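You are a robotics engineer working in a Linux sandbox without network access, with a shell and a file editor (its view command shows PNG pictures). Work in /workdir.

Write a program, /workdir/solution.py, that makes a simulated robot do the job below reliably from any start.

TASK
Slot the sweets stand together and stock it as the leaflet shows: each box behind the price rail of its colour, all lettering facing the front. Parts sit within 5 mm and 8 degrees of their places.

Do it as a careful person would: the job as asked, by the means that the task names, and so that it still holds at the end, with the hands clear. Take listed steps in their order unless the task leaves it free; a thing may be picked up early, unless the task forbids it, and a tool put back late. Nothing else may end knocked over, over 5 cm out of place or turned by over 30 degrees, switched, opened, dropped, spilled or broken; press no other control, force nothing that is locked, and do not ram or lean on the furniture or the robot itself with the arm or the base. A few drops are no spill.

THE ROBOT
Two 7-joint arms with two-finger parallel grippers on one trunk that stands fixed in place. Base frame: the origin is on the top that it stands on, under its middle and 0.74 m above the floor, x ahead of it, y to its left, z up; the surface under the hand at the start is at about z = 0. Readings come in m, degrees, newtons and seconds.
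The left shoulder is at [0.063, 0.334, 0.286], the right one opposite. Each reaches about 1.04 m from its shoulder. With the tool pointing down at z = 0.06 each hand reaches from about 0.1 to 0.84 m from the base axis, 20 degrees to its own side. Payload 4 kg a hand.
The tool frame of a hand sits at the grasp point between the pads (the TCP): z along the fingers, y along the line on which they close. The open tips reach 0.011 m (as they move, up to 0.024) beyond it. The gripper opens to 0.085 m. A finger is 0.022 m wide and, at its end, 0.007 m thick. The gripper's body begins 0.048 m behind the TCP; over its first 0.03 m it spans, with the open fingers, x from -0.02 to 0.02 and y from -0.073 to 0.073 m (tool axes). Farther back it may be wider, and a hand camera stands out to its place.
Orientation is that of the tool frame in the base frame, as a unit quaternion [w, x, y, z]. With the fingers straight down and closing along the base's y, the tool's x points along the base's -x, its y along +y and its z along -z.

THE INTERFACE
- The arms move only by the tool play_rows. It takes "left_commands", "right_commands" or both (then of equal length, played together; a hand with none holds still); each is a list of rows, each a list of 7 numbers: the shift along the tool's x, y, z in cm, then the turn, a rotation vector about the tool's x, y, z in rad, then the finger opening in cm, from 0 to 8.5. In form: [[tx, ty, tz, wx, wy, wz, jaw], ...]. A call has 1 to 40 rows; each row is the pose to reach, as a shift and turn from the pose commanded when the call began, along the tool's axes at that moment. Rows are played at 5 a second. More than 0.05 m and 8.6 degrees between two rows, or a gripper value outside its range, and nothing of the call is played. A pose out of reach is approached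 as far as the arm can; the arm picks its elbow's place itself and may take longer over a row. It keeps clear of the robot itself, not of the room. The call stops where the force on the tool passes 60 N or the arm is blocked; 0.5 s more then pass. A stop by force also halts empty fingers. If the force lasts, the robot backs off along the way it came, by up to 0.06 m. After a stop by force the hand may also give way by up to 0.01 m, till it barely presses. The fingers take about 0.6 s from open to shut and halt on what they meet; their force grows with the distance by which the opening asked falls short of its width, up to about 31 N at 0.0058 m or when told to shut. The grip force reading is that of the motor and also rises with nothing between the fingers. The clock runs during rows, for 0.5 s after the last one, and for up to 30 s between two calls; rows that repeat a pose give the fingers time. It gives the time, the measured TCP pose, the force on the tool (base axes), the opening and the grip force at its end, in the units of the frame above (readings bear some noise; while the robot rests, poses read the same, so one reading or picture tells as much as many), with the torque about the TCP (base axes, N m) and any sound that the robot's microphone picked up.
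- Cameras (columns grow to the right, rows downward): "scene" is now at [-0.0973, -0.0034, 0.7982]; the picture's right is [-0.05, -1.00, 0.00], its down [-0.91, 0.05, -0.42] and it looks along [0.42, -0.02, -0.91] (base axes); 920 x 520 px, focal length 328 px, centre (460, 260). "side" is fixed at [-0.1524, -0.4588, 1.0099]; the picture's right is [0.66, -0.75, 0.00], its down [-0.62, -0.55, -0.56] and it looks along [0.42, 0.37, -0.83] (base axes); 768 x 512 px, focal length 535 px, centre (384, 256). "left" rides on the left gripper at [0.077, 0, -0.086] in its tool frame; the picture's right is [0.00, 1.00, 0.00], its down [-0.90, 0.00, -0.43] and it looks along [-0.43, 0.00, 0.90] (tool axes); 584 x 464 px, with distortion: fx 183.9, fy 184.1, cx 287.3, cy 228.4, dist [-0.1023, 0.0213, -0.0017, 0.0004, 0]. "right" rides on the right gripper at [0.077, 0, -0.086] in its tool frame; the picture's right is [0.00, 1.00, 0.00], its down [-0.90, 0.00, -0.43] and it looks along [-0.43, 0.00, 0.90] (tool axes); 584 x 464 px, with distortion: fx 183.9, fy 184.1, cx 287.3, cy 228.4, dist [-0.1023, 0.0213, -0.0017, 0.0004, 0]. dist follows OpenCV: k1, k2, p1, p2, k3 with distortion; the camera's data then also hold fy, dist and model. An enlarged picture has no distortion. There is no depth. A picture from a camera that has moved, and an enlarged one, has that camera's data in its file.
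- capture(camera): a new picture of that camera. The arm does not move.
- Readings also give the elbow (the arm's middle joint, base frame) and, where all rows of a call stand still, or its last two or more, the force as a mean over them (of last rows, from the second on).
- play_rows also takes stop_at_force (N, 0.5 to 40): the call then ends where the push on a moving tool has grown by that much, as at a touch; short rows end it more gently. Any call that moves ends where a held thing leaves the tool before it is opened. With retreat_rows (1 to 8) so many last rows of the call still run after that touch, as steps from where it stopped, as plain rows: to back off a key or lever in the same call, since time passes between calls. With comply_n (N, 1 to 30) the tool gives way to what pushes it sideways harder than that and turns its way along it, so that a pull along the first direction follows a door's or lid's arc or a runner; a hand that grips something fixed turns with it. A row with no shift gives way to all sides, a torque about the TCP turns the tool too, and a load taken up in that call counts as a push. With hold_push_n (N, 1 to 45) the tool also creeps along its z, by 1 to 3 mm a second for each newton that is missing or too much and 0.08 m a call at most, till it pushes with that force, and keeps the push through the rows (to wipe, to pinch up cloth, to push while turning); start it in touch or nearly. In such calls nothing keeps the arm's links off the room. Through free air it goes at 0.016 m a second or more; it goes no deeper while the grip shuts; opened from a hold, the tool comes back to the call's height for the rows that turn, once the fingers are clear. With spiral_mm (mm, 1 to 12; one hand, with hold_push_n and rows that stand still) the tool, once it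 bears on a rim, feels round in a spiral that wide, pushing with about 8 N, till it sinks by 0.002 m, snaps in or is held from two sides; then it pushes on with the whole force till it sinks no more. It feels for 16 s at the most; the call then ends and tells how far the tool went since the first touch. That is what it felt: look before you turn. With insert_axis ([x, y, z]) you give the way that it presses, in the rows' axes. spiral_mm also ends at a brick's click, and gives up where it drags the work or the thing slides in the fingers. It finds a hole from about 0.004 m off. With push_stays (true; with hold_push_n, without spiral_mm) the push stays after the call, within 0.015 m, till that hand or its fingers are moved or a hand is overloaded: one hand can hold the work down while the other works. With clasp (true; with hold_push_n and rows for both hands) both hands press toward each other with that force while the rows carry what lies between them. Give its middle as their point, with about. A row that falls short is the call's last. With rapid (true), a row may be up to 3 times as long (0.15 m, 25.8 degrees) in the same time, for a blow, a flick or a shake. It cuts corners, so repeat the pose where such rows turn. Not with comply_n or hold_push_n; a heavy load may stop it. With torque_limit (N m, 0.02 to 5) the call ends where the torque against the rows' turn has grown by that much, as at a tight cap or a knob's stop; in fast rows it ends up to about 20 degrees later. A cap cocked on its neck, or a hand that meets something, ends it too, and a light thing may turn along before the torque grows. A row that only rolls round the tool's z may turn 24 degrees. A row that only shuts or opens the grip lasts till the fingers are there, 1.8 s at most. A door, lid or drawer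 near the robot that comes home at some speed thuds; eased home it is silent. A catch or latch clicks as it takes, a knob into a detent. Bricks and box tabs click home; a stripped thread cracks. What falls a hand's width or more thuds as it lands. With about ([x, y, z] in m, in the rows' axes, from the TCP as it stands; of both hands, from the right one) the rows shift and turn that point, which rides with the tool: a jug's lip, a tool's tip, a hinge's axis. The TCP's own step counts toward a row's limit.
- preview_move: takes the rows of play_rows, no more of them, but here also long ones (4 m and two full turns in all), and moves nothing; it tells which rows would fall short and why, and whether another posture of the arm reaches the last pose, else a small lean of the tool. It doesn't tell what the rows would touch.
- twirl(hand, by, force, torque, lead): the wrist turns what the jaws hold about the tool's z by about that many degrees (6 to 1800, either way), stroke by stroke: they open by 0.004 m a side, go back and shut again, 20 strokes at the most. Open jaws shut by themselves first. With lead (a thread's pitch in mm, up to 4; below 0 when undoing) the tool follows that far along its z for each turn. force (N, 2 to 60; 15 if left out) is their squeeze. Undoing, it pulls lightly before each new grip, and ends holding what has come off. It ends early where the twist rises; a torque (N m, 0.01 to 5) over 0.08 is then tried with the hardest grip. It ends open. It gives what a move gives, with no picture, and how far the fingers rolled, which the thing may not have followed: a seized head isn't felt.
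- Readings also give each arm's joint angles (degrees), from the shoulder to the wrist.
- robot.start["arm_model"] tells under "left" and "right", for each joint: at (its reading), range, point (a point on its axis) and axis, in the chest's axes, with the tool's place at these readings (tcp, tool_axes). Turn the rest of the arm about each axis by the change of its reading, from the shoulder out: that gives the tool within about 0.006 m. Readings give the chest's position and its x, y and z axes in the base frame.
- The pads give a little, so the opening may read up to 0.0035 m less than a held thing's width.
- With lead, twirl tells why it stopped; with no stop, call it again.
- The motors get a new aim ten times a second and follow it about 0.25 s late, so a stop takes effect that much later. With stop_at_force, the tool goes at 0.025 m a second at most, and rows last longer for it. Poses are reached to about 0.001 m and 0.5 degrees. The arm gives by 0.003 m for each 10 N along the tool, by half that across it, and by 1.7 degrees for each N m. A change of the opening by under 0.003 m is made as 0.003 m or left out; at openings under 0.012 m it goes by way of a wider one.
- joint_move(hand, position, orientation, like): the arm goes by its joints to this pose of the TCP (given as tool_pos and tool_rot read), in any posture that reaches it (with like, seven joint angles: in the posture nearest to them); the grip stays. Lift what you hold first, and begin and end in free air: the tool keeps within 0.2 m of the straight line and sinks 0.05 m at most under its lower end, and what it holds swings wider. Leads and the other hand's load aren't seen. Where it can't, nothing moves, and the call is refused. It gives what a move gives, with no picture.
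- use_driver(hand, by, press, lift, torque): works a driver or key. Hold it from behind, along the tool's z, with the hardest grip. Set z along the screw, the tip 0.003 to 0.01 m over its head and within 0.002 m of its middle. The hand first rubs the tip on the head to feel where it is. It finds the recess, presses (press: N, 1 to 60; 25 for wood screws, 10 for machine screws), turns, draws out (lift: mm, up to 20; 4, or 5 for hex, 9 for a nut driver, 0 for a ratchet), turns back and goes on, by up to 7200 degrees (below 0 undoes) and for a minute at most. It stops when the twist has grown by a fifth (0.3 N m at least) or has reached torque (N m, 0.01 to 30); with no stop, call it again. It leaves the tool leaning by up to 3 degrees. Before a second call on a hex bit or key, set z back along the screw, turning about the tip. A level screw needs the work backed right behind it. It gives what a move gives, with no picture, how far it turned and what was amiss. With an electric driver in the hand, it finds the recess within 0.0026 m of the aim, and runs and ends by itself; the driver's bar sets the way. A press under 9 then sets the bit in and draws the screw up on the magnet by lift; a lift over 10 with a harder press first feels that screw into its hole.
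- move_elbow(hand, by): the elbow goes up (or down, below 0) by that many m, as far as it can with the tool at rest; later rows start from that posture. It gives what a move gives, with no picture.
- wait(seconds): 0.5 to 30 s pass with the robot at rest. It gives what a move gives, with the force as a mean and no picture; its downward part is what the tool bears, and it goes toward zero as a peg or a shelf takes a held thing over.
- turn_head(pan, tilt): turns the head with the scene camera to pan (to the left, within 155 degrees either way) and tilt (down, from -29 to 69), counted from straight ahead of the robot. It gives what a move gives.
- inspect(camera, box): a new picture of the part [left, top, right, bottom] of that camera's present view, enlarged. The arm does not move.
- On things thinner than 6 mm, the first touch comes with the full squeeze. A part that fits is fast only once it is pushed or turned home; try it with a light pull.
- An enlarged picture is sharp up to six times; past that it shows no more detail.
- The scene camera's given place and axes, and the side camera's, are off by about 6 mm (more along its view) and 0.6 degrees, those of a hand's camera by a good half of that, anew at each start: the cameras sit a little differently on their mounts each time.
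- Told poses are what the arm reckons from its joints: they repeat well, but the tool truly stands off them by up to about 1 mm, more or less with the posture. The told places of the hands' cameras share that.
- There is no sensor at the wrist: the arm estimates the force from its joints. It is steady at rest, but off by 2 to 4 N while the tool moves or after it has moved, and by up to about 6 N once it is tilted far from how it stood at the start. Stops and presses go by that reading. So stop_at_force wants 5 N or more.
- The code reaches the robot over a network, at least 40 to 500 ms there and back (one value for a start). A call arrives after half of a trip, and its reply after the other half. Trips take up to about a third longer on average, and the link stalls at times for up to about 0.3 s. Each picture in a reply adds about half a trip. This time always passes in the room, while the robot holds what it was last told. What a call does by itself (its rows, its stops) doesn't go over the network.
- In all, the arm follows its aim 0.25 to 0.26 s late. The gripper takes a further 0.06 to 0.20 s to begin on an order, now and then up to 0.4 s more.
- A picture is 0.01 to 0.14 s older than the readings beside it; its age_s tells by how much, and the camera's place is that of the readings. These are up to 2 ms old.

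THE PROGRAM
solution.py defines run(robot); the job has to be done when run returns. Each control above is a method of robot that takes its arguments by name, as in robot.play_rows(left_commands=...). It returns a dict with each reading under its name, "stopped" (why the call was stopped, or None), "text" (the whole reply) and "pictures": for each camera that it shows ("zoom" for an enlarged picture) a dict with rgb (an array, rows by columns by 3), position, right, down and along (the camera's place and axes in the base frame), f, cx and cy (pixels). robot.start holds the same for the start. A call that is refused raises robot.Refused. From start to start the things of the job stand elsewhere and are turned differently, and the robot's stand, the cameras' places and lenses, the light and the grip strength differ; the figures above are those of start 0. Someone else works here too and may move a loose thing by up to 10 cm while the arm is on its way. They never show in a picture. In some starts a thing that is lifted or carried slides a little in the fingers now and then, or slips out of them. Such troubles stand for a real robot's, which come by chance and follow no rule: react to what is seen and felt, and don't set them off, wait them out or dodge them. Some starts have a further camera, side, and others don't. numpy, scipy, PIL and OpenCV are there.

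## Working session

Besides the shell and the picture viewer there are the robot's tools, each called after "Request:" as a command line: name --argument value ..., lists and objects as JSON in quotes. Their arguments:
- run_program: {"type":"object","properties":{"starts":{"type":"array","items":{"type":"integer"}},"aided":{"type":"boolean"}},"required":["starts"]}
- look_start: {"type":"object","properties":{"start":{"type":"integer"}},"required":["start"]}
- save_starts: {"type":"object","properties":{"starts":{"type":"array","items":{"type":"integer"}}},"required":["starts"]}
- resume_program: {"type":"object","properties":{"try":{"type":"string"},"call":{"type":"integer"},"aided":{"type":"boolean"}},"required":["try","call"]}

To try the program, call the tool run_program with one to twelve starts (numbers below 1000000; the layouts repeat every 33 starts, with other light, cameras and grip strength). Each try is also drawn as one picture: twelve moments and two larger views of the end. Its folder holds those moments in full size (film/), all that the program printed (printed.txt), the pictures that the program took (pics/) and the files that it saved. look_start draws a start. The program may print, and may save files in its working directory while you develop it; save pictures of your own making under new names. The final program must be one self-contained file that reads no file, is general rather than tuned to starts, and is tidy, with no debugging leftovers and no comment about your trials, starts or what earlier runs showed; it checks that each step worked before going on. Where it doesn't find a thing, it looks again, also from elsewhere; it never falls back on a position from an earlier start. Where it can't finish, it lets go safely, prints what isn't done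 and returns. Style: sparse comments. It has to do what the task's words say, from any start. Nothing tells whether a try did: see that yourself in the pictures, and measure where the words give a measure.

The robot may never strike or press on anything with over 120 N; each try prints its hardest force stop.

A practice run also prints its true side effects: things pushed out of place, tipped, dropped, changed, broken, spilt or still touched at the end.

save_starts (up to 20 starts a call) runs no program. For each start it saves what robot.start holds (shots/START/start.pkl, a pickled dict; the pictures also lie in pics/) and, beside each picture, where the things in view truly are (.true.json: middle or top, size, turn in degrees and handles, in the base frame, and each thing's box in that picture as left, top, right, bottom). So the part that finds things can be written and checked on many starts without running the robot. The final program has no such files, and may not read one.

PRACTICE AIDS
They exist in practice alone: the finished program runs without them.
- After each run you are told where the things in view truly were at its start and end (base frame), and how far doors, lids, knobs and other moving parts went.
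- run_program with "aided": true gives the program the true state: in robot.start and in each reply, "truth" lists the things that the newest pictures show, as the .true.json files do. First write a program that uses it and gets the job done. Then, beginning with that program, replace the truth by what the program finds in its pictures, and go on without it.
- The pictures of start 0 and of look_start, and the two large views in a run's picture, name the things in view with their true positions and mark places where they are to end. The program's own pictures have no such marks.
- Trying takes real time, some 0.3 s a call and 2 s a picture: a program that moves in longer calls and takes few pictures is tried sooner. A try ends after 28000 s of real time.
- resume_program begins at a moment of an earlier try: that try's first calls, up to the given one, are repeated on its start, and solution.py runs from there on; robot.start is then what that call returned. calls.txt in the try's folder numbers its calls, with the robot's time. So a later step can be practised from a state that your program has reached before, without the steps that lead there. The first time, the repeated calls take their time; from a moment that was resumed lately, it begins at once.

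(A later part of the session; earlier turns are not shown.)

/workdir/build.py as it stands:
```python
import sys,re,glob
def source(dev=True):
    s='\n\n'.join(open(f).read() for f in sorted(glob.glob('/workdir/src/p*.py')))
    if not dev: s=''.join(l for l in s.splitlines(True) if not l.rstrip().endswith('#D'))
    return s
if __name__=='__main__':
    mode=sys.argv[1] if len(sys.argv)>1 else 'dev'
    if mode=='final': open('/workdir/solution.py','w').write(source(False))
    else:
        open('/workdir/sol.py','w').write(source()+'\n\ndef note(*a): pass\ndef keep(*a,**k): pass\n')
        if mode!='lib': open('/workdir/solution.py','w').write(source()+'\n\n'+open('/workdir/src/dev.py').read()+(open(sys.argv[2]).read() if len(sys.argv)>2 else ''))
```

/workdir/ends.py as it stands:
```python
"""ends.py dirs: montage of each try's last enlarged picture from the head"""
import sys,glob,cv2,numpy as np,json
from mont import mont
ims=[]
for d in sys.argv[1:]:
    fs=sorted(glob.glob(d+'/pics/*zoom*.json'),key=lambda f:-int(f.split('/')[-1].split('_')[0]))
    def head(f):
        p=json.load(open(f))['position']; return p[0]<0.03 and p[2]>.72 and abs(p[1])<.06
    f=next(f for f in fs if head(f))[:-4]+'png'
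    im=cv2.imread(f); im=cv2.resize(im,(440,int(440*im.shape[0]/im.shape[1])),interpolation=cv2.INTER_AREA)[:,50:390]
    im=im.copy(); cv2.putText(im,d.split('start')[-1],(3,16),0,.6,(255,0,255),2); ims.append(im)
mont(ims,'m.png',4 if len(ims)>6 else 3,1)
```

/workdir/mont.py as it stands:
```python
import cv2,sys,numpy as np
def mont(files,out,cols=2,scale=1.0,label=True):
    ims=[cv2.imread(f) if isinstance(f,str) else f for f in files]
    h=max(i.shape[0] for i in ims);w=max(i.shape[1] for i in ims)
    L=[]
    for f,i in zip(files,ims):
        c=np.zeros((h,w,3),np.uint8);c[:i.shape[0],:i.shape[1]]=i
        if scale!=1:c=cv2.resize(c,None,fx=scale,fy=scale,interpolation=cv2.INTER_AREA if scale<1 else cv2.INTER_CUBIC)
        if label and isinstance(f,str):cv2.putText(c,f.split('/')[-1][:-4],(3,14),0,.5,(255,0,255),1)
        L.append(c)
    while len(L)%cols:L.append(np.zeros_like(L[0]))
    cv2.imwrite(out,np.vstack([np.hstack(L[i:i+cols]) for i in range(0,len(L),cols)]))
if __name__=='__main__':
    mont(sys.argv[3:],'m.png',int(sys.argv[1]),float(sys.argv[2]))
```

Request:
run_program --starts '[20,21,22,23,24,25,26,27,28,29,30,31]'

```text
start 20: the program ran to its end; ended at 905 s after 425 calls; force stops 0; side effects: none; picture: runs/018_start20/film.png
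truly, at the start (base frame, m): stepped side middle [0.455, -0.4, 0.106], turned -93.0 degrees; stepped side middle [0.499, -0.402, 0.106], turned -93.0 degrees; white shelf middle [0.176, 0.206, 0.016], turned 21.0 degrees; red price rail middle [0.323, -0.394, 0.023], turned -93.0 degrees; toffee box middle [0.26, -0.018, 0.028], turned -92.0 degrees; toffee box middle [0.132, -0.128, 0.028], turned -57.0 degrees; toffee box middle [0.123, 0.041, 0.028], turned -106.0 degrees; white shelf middle [0.339, 0.262, 0.018], turned -101.0 degrees; green price rail middle [0.367, -0.396, 0.023], turned -93.0 degrees; mint box middle [0.287, -0.21, 0.028], turned -85.0 degrees; mint box middle [0.181, 0.062, 0.028], turned -87.0 degrees; mint box middle [0.215, -0.219, 0.028], turned -93.0 degrees; white shelf middle [0.452, 0.235, 0.018], turned -73.0 degrees; blue price rail middle [0.279, -0.392, 0.023], turned -93.0 degrees; gum box middle [0.233, 0.056, 0.028], turned -100.0 degrees; gum box middle [0.173, -0.026, 0.028], turned -57.0 degrees
truly, at the end (base frame, m): stepped side middle [0.417, 0.058, 0.11], turned 0.0 degrees; stepped side middle [0.417, -0.138, 0.11], turned 0.0 degrees; white shelf middle [0.346, -0.039, 0.046], turned -90.0 degrees; red price rail middle [0.324, -0.039, 0.057], turned -90.0 degrees; toffee box middle [0.35, 0.022, 0.074], turned -90.0 degrees; toffee box middle [0.351, -0.04, 0.074], turned -90.0 degrees; toffee box middle [0.351, -0.101, 0.074], turned -90.0 degrees; white shelf middle [0.405, -0.04, 0.082], turned -90.0 degrees; green price rail middle [0.384, -0.041, 0.093], turned -90.0 degrees; mint box middle [0.41, -0.04, 0.11], turned -90.0 degrees; mint box middle [0.41, 0.022, 0.11], turned -90.0 degrees; mint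 box middle [0.41, -0.102, 0.11], turned -90.0 degrees; white shelf middle [0.465, -0.039, 0.118], turned -90.0 degrees; blue price rail middle [0.444, -0.04, 0.129], turned -90.0 degrees; gum box middle [0.47, -0.101, 0.146], turned -90.0 degrees; gum box middle [0.47, -0.04, 0.146], turned -90.0 degrees
The stand is assembled and stocked.

start 21: the program ran to its end; ended at 2443 s after 1058 calls; force stops 0; side effects: none; picture: runs/018_start21/film.png
truly, at the start (base frame, m): stepped side middle [0.336, -0.582, 0.106], turned -94.0 degrees; stepped side middle [0.38, -0.585, 0.106], turned -94.0 degrees; white shelf middle [0.145, 0.095, 0.018], turned -109.0 degrees; red price rail middle [0.205, -0.573, 0.023], turned -94.0 degrees; toffee box middle [0.264, -0.207, 0.028], turned -82.0 degrees; toffee box middle [0.144, -0.388, 0.028], turned -91.0 degrees; toffee box middle [0.116, -0.219, 0.028], turned -56.0 degrees; white shelf middle [0.249, 0.066, 0.018], turned -97.0 degrees; green price rail middle [0.248, -0.576, 0.023], turned -94.0 degrees; mint box middle [0.272, -0.372, 0.028], turned -87.0 degrees; mint box middle [0.194, -0.129, 0.028], turned -108.0 degrees; mint box middle [0.217, -0.335, 0.028], turned -96.0 degrees; white shelf middle [0.339, 0.056, 0.018], turned -97.0 degrees; blue price rail middle [0.161, -0.57, 0.023], turned -94.0 degrees; gum box middle [0.259, -0.127, 0.028], turned -77.0 degrees; gum box middle [0.16, -0.299, 0.028], turned -93.0 degrees
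truly, at the end (base frame, m): stepped side middle [0.42, -0.337, 0.116], turned 0.0 degrees; stepped side middle [0.417, -0.141, 0.11], turned 0.0 degrees; white shelf middle [0.467, -0.239, 0.12], turned -89.0 degrees; red price rail middle [0.324, -0.239, 0.063], turned -90.0 degrees; toffee box middle [0.351, -0.177, 0.076], turned -90.0 degrees; toffee box middle [0.144, -0.388, 0.028], turned -91.0 degrees; toffee box middle [0.35, -0.238, 0.08], turned 91.0 degrees; white shelf middle [0.406, -0.239, 0.086], turned -90.0 degrees; green price rail middle [0.386, -0.239, 0.098], turned -90.0 degrees; mint box middle [0.414, -0.3, 0.115], turned 91.0 degrees; mint box middle [0.413, -0.176, 0.112], turned -90.0 degrees; mint box middle [0.413, -0.239, 0.114], turned 91.0 degrees; white shelf middle [0.345, -0.24, 0.052], turned -90.0 degrees; blue price rail middle [0.447, -0.239, 0.133], turned -89.0 degrees; gum box middle [0.473, -0.176, 0.148], turned 91.0 degrees; gum box middle [0.475, -0.301, 0.148], turned 92.0 degrees
Not done: header, middle red box, right red box. Last trouble: the header does not sit in its place.

start 22: the program ran to its end; ended at 860 s after 407 calls; force stops 0; side effects: none; picture: runs/018_start22/film.png
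truly, at the start (base frame, m): stepped side middle [0.391, -0.496, 0.106], turned -105.0 degrees; stepped side middle [0.434, -0.508, 0.106], turned -105.0 degrees; white shelf middle [0.132, 0.185, 0.009], turned 20.0 degrees; red price rail middle [0.264, -0.462, 0.023], turned -105.0 degrees; toffee box middle [0.254, -0.096, 0.028], turned -90.0 degrees; toffee box middle [0.147, -0.283, 0.028], turned -128.0 degrees; toffee box middle [0.149, 0.004, 0.028], turned -113.0 degrees; white shelf middle [0.325, 0.204, 0.018], turned -96.0 degrees; green price rail middle [0.306, -0.473, 0.023], turned -105.0 degrees; mint box middle [0.241, -0.278, 0.028], turned -85.0 degrees; mint box middle [0.245, 0.051, 0.028], turned -102.0 degrees; mint box middle [0.151, -0.208, 0.028], turned -78.0 degrees; white shelf middle [0.456, 0.169, 0.016], turned 74.0 degrees; blue price rail middle [0.221, -0.45, 0.023], turned -105.0 degrees; gum box middle [0.303, 0.022, 0.028], turned -76.0 degrees; gum box middle [0.198, -0.107, 0.028], turned -63.0 degrees
truly, at the end (base frame, m): stepped side middle [0.417, -0.042, 0.11], turned 0.0 degrees; stepped side middle [0.418, -0.238, 0.11], turned 0.0 degrees; white shelf middle [0.405, -0.141, 0.082], turned -90.0 degrees; red price rail middle [0.324, -0.14, 0.057], turned -90.0 degrees; toffee box middle [0.351, -0.078, 0.074], turned -90.0 degrees; toffee box middle [0.351, -0.202, 0.074], turned -90.0 degrees; toffee box middle [0.351, -0.14, 0.074], turned -90.0 degrees; white shelf middle [0.345, -0.14, 0.046], turned -90.0 degrees; green price rail middle [0.384, -0.14, 0.093], turned -90.0 degrees; mint box middle [0.411, -0.079, 0.11], turned -90.0 degrees; mint box middle [0.409, -0.141, 0.11], turned -90.0 degrees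; mint box middle [0.411, -0.203, 0.11], turned 90.0 degrees; white shelf middle [0.466, -0.14, 0.118], turned -90.0 degrees; blue price rail middle [0.444, -0.14, 0.129], turned -90.0 degrees; gum box middle [0.471, -0.077, 0.146], turned -90.0 degrees; gum box middle [0.472, -0.203, 0.146], turned -90.0 degrees
The stand is assembled and stocked.

start 23: the program ran to its end; ended at 779 s after 428 calls; force stops 0; side effects: none; picture: runs/018_start23/film.png
truly, at the start (base frame, m): stepped side middle [0.368, -0.302, 0.106], turned -109.0 degrees; stepped side middle [0.41, -0.316, 0.106], turned -109.0 degrees; white shelf middle [0.268, 0.446, 0.018], turned -112.0 degrees; red price rail middle [0.244, -0.258, 0.023], turned -109.0 degrees; toffee box middle [0.261, 0.085, 0.028], turned -89.0 degrees; toffee box middle [0.13, 0.031, 0.028], turned -120.0 degrees; toffee box middle [0.129, 0.099, 0.028], turned -121.0 degrees; white shelf middle [0.352, 0.413, 0.018], turned -112.0 degrees; green price rail middle [0.285, -0.273, 0.023], turned -109.0 degrees; mint box middle [0.262, -0.047, 0.028], turned -88.0 degrees; mint box middle [0.313, 0.223, 0.028], turned 82.0 degrees; mint box middle [0.17, -0.051, 0.028], turned -99.0 degrees; white shelf middle [0.436, 0.379, 0.018], turned -112.0 degrees; blue price rail middle [0.202, -0.244, 0.023], turned -109.0 degrees; gum box middle [0.247, 0.158, 0.028], turned -80.0 degrees; gum box middle [0.196, 0.062, 0.028], turned -90.0 degrees
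truly, at the end (base frame, m): stepped side middle [0.417, -0.038, 0.11], turned 0.0 degrees; stepped side middle [0.417, 0.158, 0.11], turned 0.0 degrees; white shelf middle [0.466, 0.061, 0.118], turned -90.0 degrees; red price rail middle [0.324, 0.06, 0.057], turned -90.0 degrees; toffee box middle [0.351, 0.122, 0.074], turned -90.0 degrees; toffee box middle [0.35, 0.061, 0.074], turned -90.0 degrees; toffee box middle [0.35, -0.001, 0.074], turned -90.0 degrees; white shelf middle [0.406, 0.06, 0.082], turned -90.0 degrees; green price rail middle [0.384, 0.06, 0.093], turned -90.0 degrees; mint box middle [0.411, 0.06, 0.11], turned -90.0 degrees; mint box middle [0.411, 0.122, 0.11], turned 90.0 degrees; mint box middle [0.41, -0.002, 0.11], turned -90.0 degrees; white shelf middle [0.345, 0.061, 0.046], turned -90.0 degrees; blue price rail middle [0.444, 0.061, 0.129], turned -90.0 degrees; gum box middle [0.472, 0.123, 0.146], turned -90.0 degrees; gum box middle [0.471, 0.061, 0.146], turned -90.0 degrees
The stand is assembled and stocked.

start 24: the program ran to its end; ended at 691 s after 429 calls; force stops 0; side effects: none; picture: runs/018_start24/film.png
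truly, at the start (base frame, m): stepped side middle [0.439, -0.198, 0.106], turned -100.0 degrees; stepped side middle [0.482, -0.205, 0.106], turned -100.0 degrees; white shelf middle [0.148, 0.548, 0.012], turned -122.0 degrees; red price rail middle [0.309, -0.176, 0.023], turned -100.0 degrees; toffee box middle [0.259, 0.184, 0.028], turned -180.0 degrees; toffee box middle [0.198, 0.0, 0.028], turned 131.0 degrees; toffee box middle [0.198, 0.329, 0.028], turned 92.0 degrees; white shelf middle [0.327, 0.512, 0.018], turned -87.0 degrees; green price rail middle [0.352, -0.183, 0.023], turned -100.0 degrees; mint box middle [0.27, 0.011, 0.028], turned -102.0 degrees; mint box middle [0.309, 0.321, 0.028], turned -83.0 degrees; mint box middle [0.139, 0.15, 0.028], turned -90.0 degrees; white shelf middle [0.417, 0.517, 0.018], turned -87.0 degrees; blue price rail middle [0.265, -0.169, 0.023], turned -100.0 degrees; gum box middle [0.259, 0.259, 0.028], turned -66.0 degrees; gum box middle [0.205, 0.117, 0.028], turned -129.0 degrees
truly, at the end (base frame, m): stepped side middle [0.418, 0.062, 0.11], turned 0.0 degrees; stepped side middle [0.418, 0.258, 0.11], turned 0.0 degrees; white shelf middle [0.466, 0.159, 0.118], turned -90.0 degrees; red price rail middle [0.324, 0.159, 0.057], turned -90.0 degrees; toffee box middle [0.35, 0.16, 0.074], turned -90.0 degrees; toffee box middle [0.35, 0.222, 0.074], turned 90.0 degrees; toffee box middle [0.351, 0.097, 0.074], turned -90.0 degrees; white shelf middle [0.405, 0.159, 0.082], turned -90.0 degrees; green price rail middle [0.384, 0.159, 0.093], turned -90.0 degrees; mint box middle [0.411, 0.159, 0.11], turned -90.0 degrees; mint box middle [0.41, 0.098, 0.11], turned -90.0 degrees; mint box middle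 [0.41, 0.222, 0.11], turned -90.0 degrees; white shelf middle [0.345, 0.159, 0.046], turned -90.0 degrees; blue price rail middle [0.445, 0.159, 0.129], turned -90.0 degrees; gum box middle [0.471, 0.222, 0.146], turned -90.0 degrees; gum box middle [0.471, 0.16, 0.146], turned -90.0 degrees
The stand is assembled and stocked.

start 25: the program ran to its end; ended at 738 s after 437 calls; force stops 0; side effects: none; picture: runs/018_start25/film.png
truly, at the start (base frame, m): stepped side middle [0.409, -0.593, 0.106], turned -87.0 degrees; stepped side middle [0.453, -0.591, 0.106], turned -87.0 degrees; white shelf middle [0.182, 0.145, 0.013], turned -64.0 degrees; red price rail middle [0.277, -0.599, 0.023], turned -87.0 degrees; toffee box middle [0.253, -0.217, 0.028], turned 44.0 degrees; toffee box middle [0.186, -0.414, 0.028], turned -115.0 degrees; toffee box middle [0.163, -0.059, 0.028], turned -89.0 degrees; white shelf middle [0.4, -0.052, 0.006], turned 174.0 degrees; green price rail middle [0.321, -0.597, 0.023], turned -87.0 degrees; mint box middle [0.268, -0.412, 0.028], turned -67.0 degrees; mint box middle [0.248, -0.055, 0.028], turned -75.0 degrees; mint box middle [0.135, -0.241, 0.028], turned -76.0 degrees; white shelf middle [0.459, 0.146, 0.017], turned -110.0 degrees; blue price rail middle [0.233, -0.601, 0.023], turned -87.0 degrees; gum box middle [0.265, -0.133, 0.028], turned -79.0 degrees; gum box middle [0.198, -0.154, 0.028], turned -88.0 degrees
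truly, at the end (base frame, m): stepped side middle [0.417, -0.338, 0.11], turned 0.0 degrees; stepped side middle [0.418, -0.142, 0.11], turned 0.0 degrees; white shelf middle [0.405, -0.24, 0.082], turned -90.0 degrees; red price rail middle [0.323, -0.239, 0.057], turned -90.0 degrees; toffee box middle [0.35, -0.24, 0.074], turned 90.0 degrees; toffee box middle [0.35, -0.301, 0.074], turned -90.0 degrees; toffee box middle [0.35, -0.177, 0.074], turned -90.0 degrees; white shelf middle [0.465, -0.24, 0.118], turned -90.0 degrees; green price rail middle [0.384, -0.239, 0.093], turned -90.0 degrees; mint box middle [0.41, -0.302, 0.11], turned 90.0 degrees; mint box middle [0.41, -0.179, 0.11], turned -90.0 degrees; mint box middle [0.409, -0.24, 0.11], turned 90.0 degrees; white shelf middle [0.345, -0.239, 0.046], turned -90.0 degrees; blue price rail middle [0.443, -0.239, 0.129], turned -90.0 degrees; gum box middle [0.47, -0.24, 0.146], turned -90.0 degrees; gum box middle [0.47, -0.302, 0.146], turned 90.0 degrees
The stand is assembled and stocked.

start 26: the program ran to its end; ended at 651 s after 387 calls; force stops 0; side effects: none; picture: runs/018_start26/film.png
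truly, at the start (base frame, m): stepped side middle [0.447, -0.135, 0.106], turned -94.0 degrees; stepped side middle [0.491, -0.138, 0.106], turned -94.0 degrees; white shelf middle [0.142, 0.512, 0.006], turned 107.0 degrees; red price rail middle [0.316, -0.126, 0.023], turned -94.0 degrees; toffee box middle [0.249, 0.201, 0.028], turned -92.0 degrees; toffee box middle [0.122, 0.084, 0.028], turned -75.0 degrees; toffee box middle [0.237, 0.367, 0.028], turned -95.0 degrees; white shelf middle [0.344, 0.514, 0.018], turned -101.0 degrees; green price rail middle [0.36, -0.129, 0.023], turned -94.0 degrees; mint box middle [0.244, 0.049, 0.028], turned -98.0 degrees; mint box middle [0.17, 0.24, 0.028], turned -81.0 degrees; mint box middle [0.184, 0.035, 0.028], turned -102.0 degrees; white shelf middle [0.432, 0.497, 0.018], turned -101.0 degrees; blue price rail middle [0.272, -0.123, 0.023], turned -94.0 degrees; gum box middle [0.335, 0.323, 0.028], turned -93.0 degrees; gum box middle [0.181, 0.148, 0.028], turned -107.0 degrees
truly, at the end (base frame, m): stepped side middle [0.417, 0.258, 0.11], turned 0.0 degrees; stepped side middle [0.417, 0.062, 0.11], turned 0.0 degrees; white shelf middle [0.465, 0.16, 0.118], turned -90.0 degrees; red price rail middle [0.323, 0.159, 0.057], turned -90.0 degrees; toffee box middle [0.35, 0.222, 0.074], turned -90.0 degrees; toffee box middle [0.35, 0.16, 0.074], turned -90.0 degrees; toffee box middle [0.35, 0.097, 0.074], turned -90.0 degrees; white shelf middle [0.405, 0.159, 0.082], turned -90.0 degrees; green price rail middle [0.383, 0.159, 0.093], turned -90.0 degrees; mint box middle [0.409, 0.221, 0.11], turned -90.0 degrees; mint box middle [0.409, 0.097, 0.11], turned 90.0 degrees; mint box middle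 [0.41, 0.16, 0.11], turned -90.0 degrees; white shelf middle [0.345, 0.159, 0.046], turned -90.0 degrees; blue price rail middle [0.444, 0.16, 0.129], turned -90.0 degrees; gum box middle [0.47, 0.222, 0.146], turned -90.0 degrees; gum box middle [0.47, 0.098, 0.146], turned -90.0 degrees
The stand is assembled and stocked.

start 27: the program ran to its end; ended at 828 s after 402 calls; force stops 0; side effects: none; picture: runs/018_start27/film.png
truly, at the start (base frame, m): stepped side middle [0.445, -0.563, 0.106], turned -90.0 degrees; stepped side middle [0.489, -0.563, 0.106], turned -90.0 degrees; white shelf middle [0.157, 0.109, 0.006], turned 61.0 degrees; red price rail middle [0.313, -0.564, 0.023], turned -90.0 degrees; toffee box middle [0.251, -0.19, 0.028], turned -84.0 degrees; toffee box middle [0.195, -0.39, 0.028], turned -58.0 degrees; toffee box middle [0.131, -0.161, 0.028], turned -118.0 degrees; white shelf middle [0.36, 0.017, 0.018], turned -90.0 degrees; green price rail middle [0.357, -0.563, 0.023], turned -90.0 degrees; mint box middle [0.291, -0.397, 0.028], turned -88.0 degrees; mint box middle [0.191, -0.179, 0.028], turned -94.0 degrees; mint box middle [0.19, -0.32, 0.028], turned -101.0 degrees; white shelf middle [0.462, 0.084, 0.018], turned -101.0 degrees; blue price rail middle [0.269, -0.564, 0.023], turned -90.0 degrees; gum box middle [0.25, -0.117, 0.028], turned -59.0 degrees; gum box middle [0.186, -0.256, 0.028], turned -106.0 degrees
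truly, at the end (base frame, m): stepped side middle [0.418, -0.338, 0.11], turned 0.0 degrees; stepped side middle [0.418, -0.142, 0.11], turned 0.0 degrees; white shelf middle [0.466, -0.24, 0.118], turned -90.0 degrees; red price rail middle [0.324, -0.241, 0.057], turned -90.0 degrees; toffee box middle [0.35, -0.179, 0.074], turned -90.0 degrees; toffee box middle [0.352, -0.303, 0.074], turned 90.0 degrees; toffee box middle [0.351, -0.241, 0.074], turned -90.0 degrees; white shelf middle [0.346, -0.241, 0.046], turned -90.0 degrees; green price rail middle [0.385, -0.24, 0.093], turned -90.0 degrees; mint box middle [0.411, -0.302, 0.11], turned 90.0 degrees; mint box middle [0.41, -0.178, 0.11], turned -90.0 degrees; mint box middle [0.411, -0.24, 0.11], turned 90.0 degrees; white shelf middle [0.406, -0.24, 0.082], turned -90.0 degrees; blue price rail middle [0.445, -0.24, 0.129], turned -90.0 degrees; gum box middle [0.471, -0.178, 0.146], turned 89.0 degrees; gum box middle [0.471, -0.302, 0.146], turned 90.0 degrees
The stand is assembled and stocked.

start 28: the program ran to its end; ended at 687 s after 413 calls; force stops 0; side effects: none; picture: runs/018_start28/film.png
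truly, at the start (base frame, m): stepped side middle [0.412, -0.216, 0.106], turned -69.0 degrees; stepped side middle [0.453, -0.2, 0.106], turned -69.0 degrees; white shelf middle [0.216, 0.536, 0.016], turned -92.0 degrees; red price rail middle [0.288, -0.262, 0.023], turned -69.0 degrees; toffee box middle [0.245, 0.135, 0.028], turned -84.0 degrees; toffee box middle [0.207, -0.024, 0.028], turned -97.0 degrees; toffee box middle [0.113, 0.141, 0.028], turned -96.0 degrees; white shelf middle [0.344, 0.459, 0.018], turned -83.0 degrees; green price rail middle [0.329, -0.247, 0.023], turned -69.0 degrees; mint box middle [0.257, 0.016, 0.028], turned -96.0 degrees; mint box middle [0.172, 0.229, 0.028], turned 100.0 degrees; mint box middle [0.152, 0.036, 0.028], turned 3.0 degrees; white shelf middle [0.433, 0.471, 0.018], turned -83.0 degrees; blue price rail middle [0.247, -0.278, 0.023], turned -69.0 degrees; gum box middle [0.243, 0.193, 0.028], turned 9.0 degrees; gum box middle [0.188, 0.111, 0.028], turned -93.0 degrees
truly, at the end (base frame, m): stepped side middle [0.417, 0.012, 0.11], turned 0.0 degrees; stepped side middle [0.418, 0.208, 0.11], turned 0.0 degrees; white shelf middle [0.465, 0.111, 0.118], turned -90.0 degrees; red price rail middle [0.324, 0.111, 0.057], turned -90.0 degrees; toffee box middle [0.351, 0.172, 0.074], turned -91.0 degrees; toffee box middle [0.35, 0.048, 0.074], turned -91.0 degrees; toffee box middle [0.35, 0.11, 0.074], turned -91.0 degrees; white shelf middle [0.405, 0.111, 0.082], turned -90.0 degrees; green price rail middle [0.383, 0.11, 0.093], turned -90.0 degrees; mint box middle [0.409, 0.11, 0.11], turned -90.0 degrees; mint box middle [0.41, 0.173, 0.11], turned 90.0 degrees; mint box middle [0.409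, 0.048, 0.11], turned 90.0 degrees; white shelf middle [0.345, 0.11, 0.046], turned -90.0 degrees; blue price rail middle [0.443, 0.111, 0.129], turned -90.0 degrees; gum box middle [0.47, 0.111, 0.146], turned 90.0 degrees; gum box middle [0.47, 0.172, 0.146], turned -90.0 degrees
The stand is assembled and stocked.

start 29: the program ran to its end; ended at 784 s after 443 calls; force stops 0; side effects: none; picture: runs/018_start29/film.png
truly, at the start (base frame, m): stepped side middle [0.344, -0.571, 0.106], turned -93.0 degrees; stepped side middle [0.387, -0.574, 0.106], turned -93.0 degrees; white shelf middle [0.164, 0.111, 0.009], turned 143.0 degrees; red price rail middle [0.212, -0.564, 0.023], turned -93.0 degrees; toffee box middle [0.264, -0.195, 0.028], turned -80.0 degrees; toffee box middle [0.184, -0.382, 0.028], turned -99.0 degrees; toffee box middle [0.167, -0.081, 0.028], turned -86.0 degrees; white shelf middle [0.319, 0.097, 0.018], turned -79.0 degrees; green price rail middle [0.256, -0.566, 0.023], turned -93.0 degrees; mint box middle [0.247, -0.378, 0.028], turned -108.0 degrees; mint box middle [0.134, -0.244, 0.028], turned -65.0 degrees; mint box middle [0.177, -0.183, 0.028], turned -91.0 degrees; white shelf middle [0.407, 0.115, 0.018], turned -79.0 degrees; blue price rail middle [0.168, -0.561, 0.023], turned -93.0 degrees; gum box middle [0.224, -0.116, 0.028], turned -101.0 degrees; gum box middle [0.191, -0.287, 0.028], turned -81.0 degrees
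truly, at the end (base frame, m): stepped side middle [0.417, -0.338, 0.11], turned 0.0 degrees; stepped side middle [0.417, -0.142, 0.11], turned 0.0 degrees; white shelf middle [0.466, -0.24, 0.118], turned -90.0 degrees; red price rail middle [0.324, -0.24, 0.057], turned -90.0 degrees; toffee box middle [0.35, -0.179, 0.074], turned -90.0 degrees; toffee box middle [0.351, -0.302, 0.074], turned -90.0 degrees; toffee box middle [0.35, -0.241, 0.074], turned -90.0 degrees; white shelf middle [0.405, -0.24, 0.082], turned -90.0 degrees; green price rail middle [0.383, -0.241, 0.093], turned -90.0 degrees; mint box middle [0.41, -0.302, 0.11], turned -90.0 degrees; mint box middle [0.41, -0.24, 0.11], turned 90.0 degrees; mint box middle [0.409, -0.179, 0.11], turned -90.0 degrees; white shelf middle [0.346, -0.24, 0.046], turned -90.0 degrees; blue price rail middle [0.445, -0.239, 0.129], turned -90.0 degrees; gum box middle [0.47, -0.24, 0.146], turned -90.0 degrees; gum box middle [0.471, -0.303, 0.146], turned 90.0 degrees
The stand is assembled and stocked.

start 30: the program ran to its end; ended at 749 s after 399 calls; force stops 0; side effects: none; picture: runs/018_start30/film.png
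truly, at the start (base frame, m): stepped side middle [0.33, -0.371, 0.106], turned -88.0 degrees; stepped side middle [0.374, -0.369, 0.106], turned -88.0 degrees; white shelf middle [0.252, 0.392, 0.017], turned -64.0 degrees; red price rail middle [0.198, -0.376, 0.023], turned -88.0 degrees; toffee box middle [0.254, -0.018, 0.028], turned -92.0 degrees; toffee box middle [0.184, -0.208, 0.028], turned -90.0 degrees; toffee box middle [0.307, 0.134, 0.028], turned 147.0 degrees; white shelf middle [0.384, 0.329, 0.018], turned -80.0 degrees; green price rail middle [0.242, -0.374, 0.023], turned -88.0 degrees; mint box middle [0.269, -0.168, 0.028], turned -87.0 degrees; mint box middle [0.15, 0.019, 0.028], turned -84.0 degrees; mint box middle [0.214, -0.145, 0.028], turned -95.0 degrees; white shelf middle [0.473, 0.344, 0.018], turned -80.0 degrees; blue price rail middle [0.155, -0.377, 0.023], turned -88.0 degrees; gum box middle [0.237, 0.119, 0.028], turned -102.0 degrees; gum box middle [0.231, 0.052, 0.028], turned -105.0 degrees
truly, at the end (base frame, m): stepped side middle [0.418, -0.138, 0.11], turned 0.0 degrees; stepped side middle [0.417, 0.058, 0.11], turned 0.0 degrees; white shelf middle [0.465, -0.04, 0.118], turned -90.0 degrees; red price rail middle [0.324, -0.04, 0.057], turned -90.0 degrees; toffee box middle [0.35, 0.022, 0.074], turned -90.0 degrees; toffee box middle [0.349, -0.039, 0.074], turned -89.0 degrees; toffee box middle [0.35, -0.102, 0.074], turned 90.0 degrees; white shelf middle [0.406, -0.04, 0.082], turned -90.0 degrees; green price rail middle [0.385, -0.04, 0.093], turned -90.0 degrees; mint box middle [0.41, -0.04, 0.11], turned -90.0 degrees; mint box middle [0.411, 0.022, 0.11], turned -90.0 degrees; mint box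 middle [0.411, -0.102, 0.11], turned -90.0 degrees; white shelf middle [0.345, -0.04, 0.046], turned -90.0 degrees; blue price rail middle [0.444, -0.04, 0.129], turned -90.0 degrees; gum box middle [0.47, -0.04, 0.146], turned -90.0 degrees; gum box middle [0.47, 0.022, 0.146], turned -90.0 degrees
The stand is assembled and stocked.

start 31: the program ran to its end; ended at 803 s after 411 calls; force stops 0; side effects: none; picture: runs/018_start31/film.png
truly, at the start (base frame, m): stepped side middle [0.417, -0.356, 0.106], turned -83.0 degrees; stepped side middle [0.461, -0.35, 0.106], turned -83.0 degrees; white shelf middle [0.123, 0.226, 0.013], turned 7.0 degrees; red price rail middle [0.286, -0.372, 0.023], turned -83.0 degrees; toffee box middle [0.261, -0.001, 0.028], turned -99.0 degrees; toffee box middle [0.126, -0.09, 0.028], turned 164.0 degrees; toffee box middle [0.189, 0.15, 0.028], turned -80.0 degrees; white shelf middle [0.301, 0.309, 0.018], turned -80.0 degrees; green price rail middle [0.33, -0.367, 0.023], turned -83.0 degrees; mint box middle [0.267, -0.155, 0.028], turned -72.0 degrees; mint box middle [0.189, 0.077, 0.028], turned -138.0 degrees; mint box middle [0.191, -0.146, 0.028], turned -155.0 degrees; white shelf middle [0.442, 0.336, 0.017], turned -95.0 degrees; blue price rail middle [0.243, -0.378, 0.023], turned -83.0 degrees; gum box middle [0.315, 0.129, 0.028], turned -66.0 degrees; gum box middle [0.193, 0.012, 0.028], turned -113.0 degrees
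truly, at the end (base frame, m): stepped side middle [0.417, -0.138, 0.11], turned 0.0 degrees; stepped side middle [0.417, 0.058, 0.11], turned 0.0 degrees; white shelf middle [0.465, -0.04, 0.118], turned -90.0 degrees; red price rail middle [0.323, -0.039, 0.057], turned -90.0 degrees; toffee box middle [0.351, 0.023, 0.074], turned -90.0 degrees; toffee box middle [0.35, -0.039, 0.074], turned 90.0 degrees; toffee box middle [0.35, -0.101, 0.074], turned -90.0 degrees; white shelf middle [0.345, -0.039, 0.046], turned -90.0 degrees; green price rail middle [0.384, -0.04, 0.093], turned -90.0 degrees; mint box middle [0.41, 0.022, 0.11], turned -90.0 degrees; mint box middle [0.41, -0.102, 0.11], turned 90.0 degrees; mint box middle [0.41, -0.039, 0.11], turned -90.0 degrees; white shelf middle [0.405, -0.039, 0.082], turned -90.0 degrees; blue price rail middle [0.444, -0.04, 0.129], turned -90.0 degrees; gum box middle [0.471, -0.102, 0.146], turned -90.0 degrees; gum box middle [0.47, -0.039, 0.146], turned -90.0 degrees
The stand is assembled and stocked.
```

View /workdir/runs/018_start21/film.png

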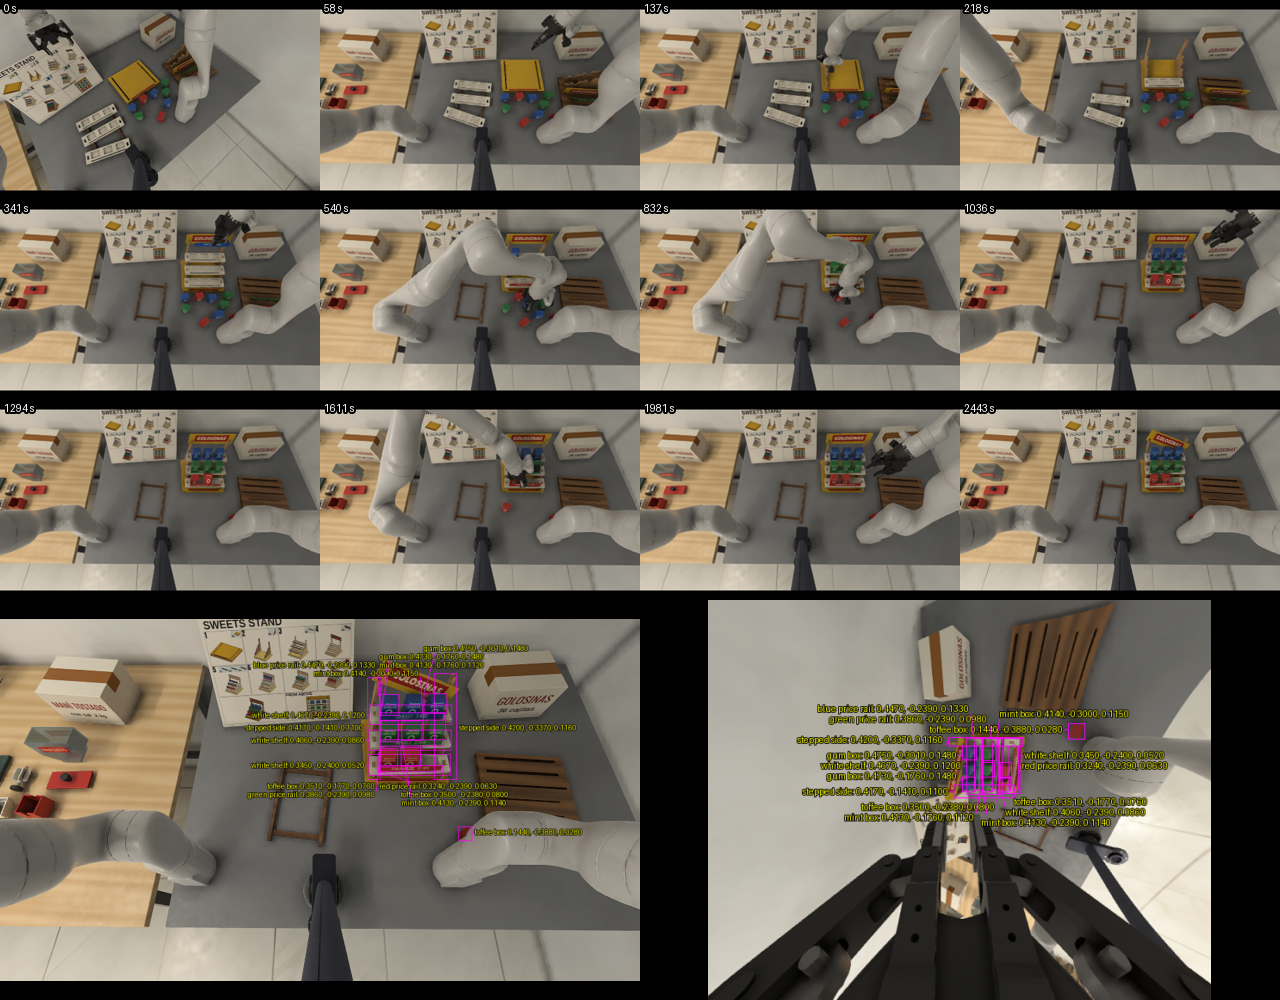

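```bash
cd /workdir; ls runs/018_start21 runs/018_start21/film; ls runs/018_start21/pics | wc -l; head -5 runs/018_start21/calls.txt | cut -c1-250; grep -n -i "stop" runs/018_start21/calls.txt | grep -v stop_at_force | head -30 | cut -c1-200; cat replay.py
```

```text
runs/018_start21:
calls.txt
film
film.png
pics
printed.txt
solution.py

runs/018_start21/film:
00_0s.png
01_58s.png
02_137s.png
03_218s.png
04_341s.png
05_540s.png
06_832s.png
07_1036s.png
08_1294s.png
09_1611s.png
10_1981s.png
11_2443s.png
652
1 3.9 s joint_move
2 7.0 s joint_move
3 8.8 s turn_head
4 9.0 s capture
5 9.3 s inspect
"""python3 replay.py runs/NNN_startS [maxcall]: runs the present code against the recorded replies, in out/"""
import sys,os,pickle,glob,cv2,shutil,types
sys.path.insert(0,'/workdir')
import build
class Diverged(BaseException): pass
def records(d):
    f=open(d+'/replies.pkl','rb'); out=[]
    while True:
        try: out.append(pickle.load(f))
        except EOFError: break
    pics=sorted(p for p in glob.glob(d+'/pics/*.png'))
    for name,k,r in out:
        for c,p in r.get('pictures',{}).items():
            m=[x for x in pics if x.endswith('_'+c+'.png')]
            if m: p['file']=m[0]; pics.remove(m[0])
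    return out
def load(r):
    r=dict(r)
    if 'pictures' in r: r['pictures']={c:dict(p,rgb=cv2.imread(p['file'])[...,::-1].copy()) for c,p in r['pictures'].items() if 'file' in p}
    return r
class Replay:
    class Refused(Exception): pass
    def __init__(s,d,limit=1e9):
        s.rec=records(os.path.abspath(d)); s.start=load(s.rec[0][2]); s.i=0; s.limit=limit
    def __getattr__(s,name):
        def f(**k):
            s.i+=1
            # moves that the new code leaves out or adds are passed over
            while name in('inspect','capture') and s.i<len(s.rec) and s.rec[s.i][0] not in('inspect','capture') and LOOSE: s.i+=1
            if s.i>=len(s.rec) or s.i>s.limit: raise Diverged('end of record')
            if s.rec[s.i][0]!=name: raise Diverged(f'{s.i}: {name} but recorded {s.rec[s.i][0]}')
            r=s.rec[s.i][2]
            if 'refused' in r: raise s.Refused(r['refused'])
            return load(r)
        return f
LOOSE=False
def module(dev=True):
    m=types.ModuleType('solm'); src=build.source()+'\n\n'+(open('/workdir/src/dev.py').read() if dev else 'def note(*a): pass\ndef keep(*a,**k): pass\n')
    fn='/tmp/solm%d.py'%os.getpid(); open(fn,'w').write(src); sys.modules['solm']=m; exec(compile(src,fn,'exec'),m.__dict__); return m
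def fresh():
    shutil.rmtree('/workdir/out',ignore_errors=True); os.makedirs('/workdir/out'); os.chdir('/workdir/out')
def views(m,d):
    """all enlarged pictures of a run as (call, camera name, View), and the Body"""
    R=Replay(d); body=m.Body(R); out=[]; n=0
    for name,k,r in R.rec[1:]:
        if 'refused' in r: continue
        n+=1
        if 'left_tool_pos' in r:
            for a in body.arms: a.read(r)
        if name=='inspect': out.append((n,k['camera'],m.View(load(r)['pictures']['zoom'],body.cameras[k['camera']],*body.blockers())))
    return out,body
if __name__=='__main__':
    R=Replay(sys.argv[1],int(sys.argv[2]) if len(sys.argv)>2 else 1e9); fresh(); m=module(); m.run(R)
```

```bash
cd /workdir && ls && ls runs | tail -30 && wc -l src/*.py solution.py && python3 ends.py runs/018_*
```

```text
a.txt
b.txt
base_lib.py
bases.pkl
build.py
cases
cases.py
cases_make.py
cshow.py
ctest.py
dbg.py
droptest.py
ed.py
ends.py
fake.py
fk.sh
kview.py
lastrun.sh
lay.py
lf.sh
lg.sh
m.png
m0.png
m1.png
m18.png
m9.png
m_base.py
m_hand.py
m_room.py
m_shelf.py
m_side.py
m_side2.py
m_side3.py
meas.py
mkdt.sh
mont.py
old
out
pics
replay.py
runs
sb.sh
shots
sol.py
solution.py
src
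start0
states
states.py
t_cal.py
t_cart.py
t_cart2.py
t_det.py
t_grab.py
t_hist.py
t_ik.py
t_ink.py
t_leaf.py
t_lean.py
t_lev.py
t_mast.py
t_over.py
t_plan.py
t_plans.py
t_px.py
t_rect.py
t_red.py
t_slip.py
t_slip2.py
t_stock.py
t_tan.py
t_tilt.py
t_tilt2.py
t_tone.py
t_top.py
t_track.py
t_why.py
t_x.py
tr.py
tr_start12.pkl
tr_start16.pkl
xb.pkl
016_start106
016_start107
016_start108
016_start109
016_start110
016_start99
017_start111
017_start112
017_start113
017_start114
017_start115
017_start116
017_start117
017_start118
017_start132
017_start133
017_start134
017_start135
018_start20
018_start21
018_start22
018_start23
018_start24
018_start25
018_start26
018_start27
018_start28
018_start29
018_start30
018_start31
    41 src/dev.py
   403 src/p1_geom.py
   547 src/p2_vision.py
   135 src/p3_robot.py
   315 src/p4_plan.py
   544 src/p5_job.py
   565 src/p6_job.py
     8 src/p9_run.py
  2486 solution.py
  5044 total
```

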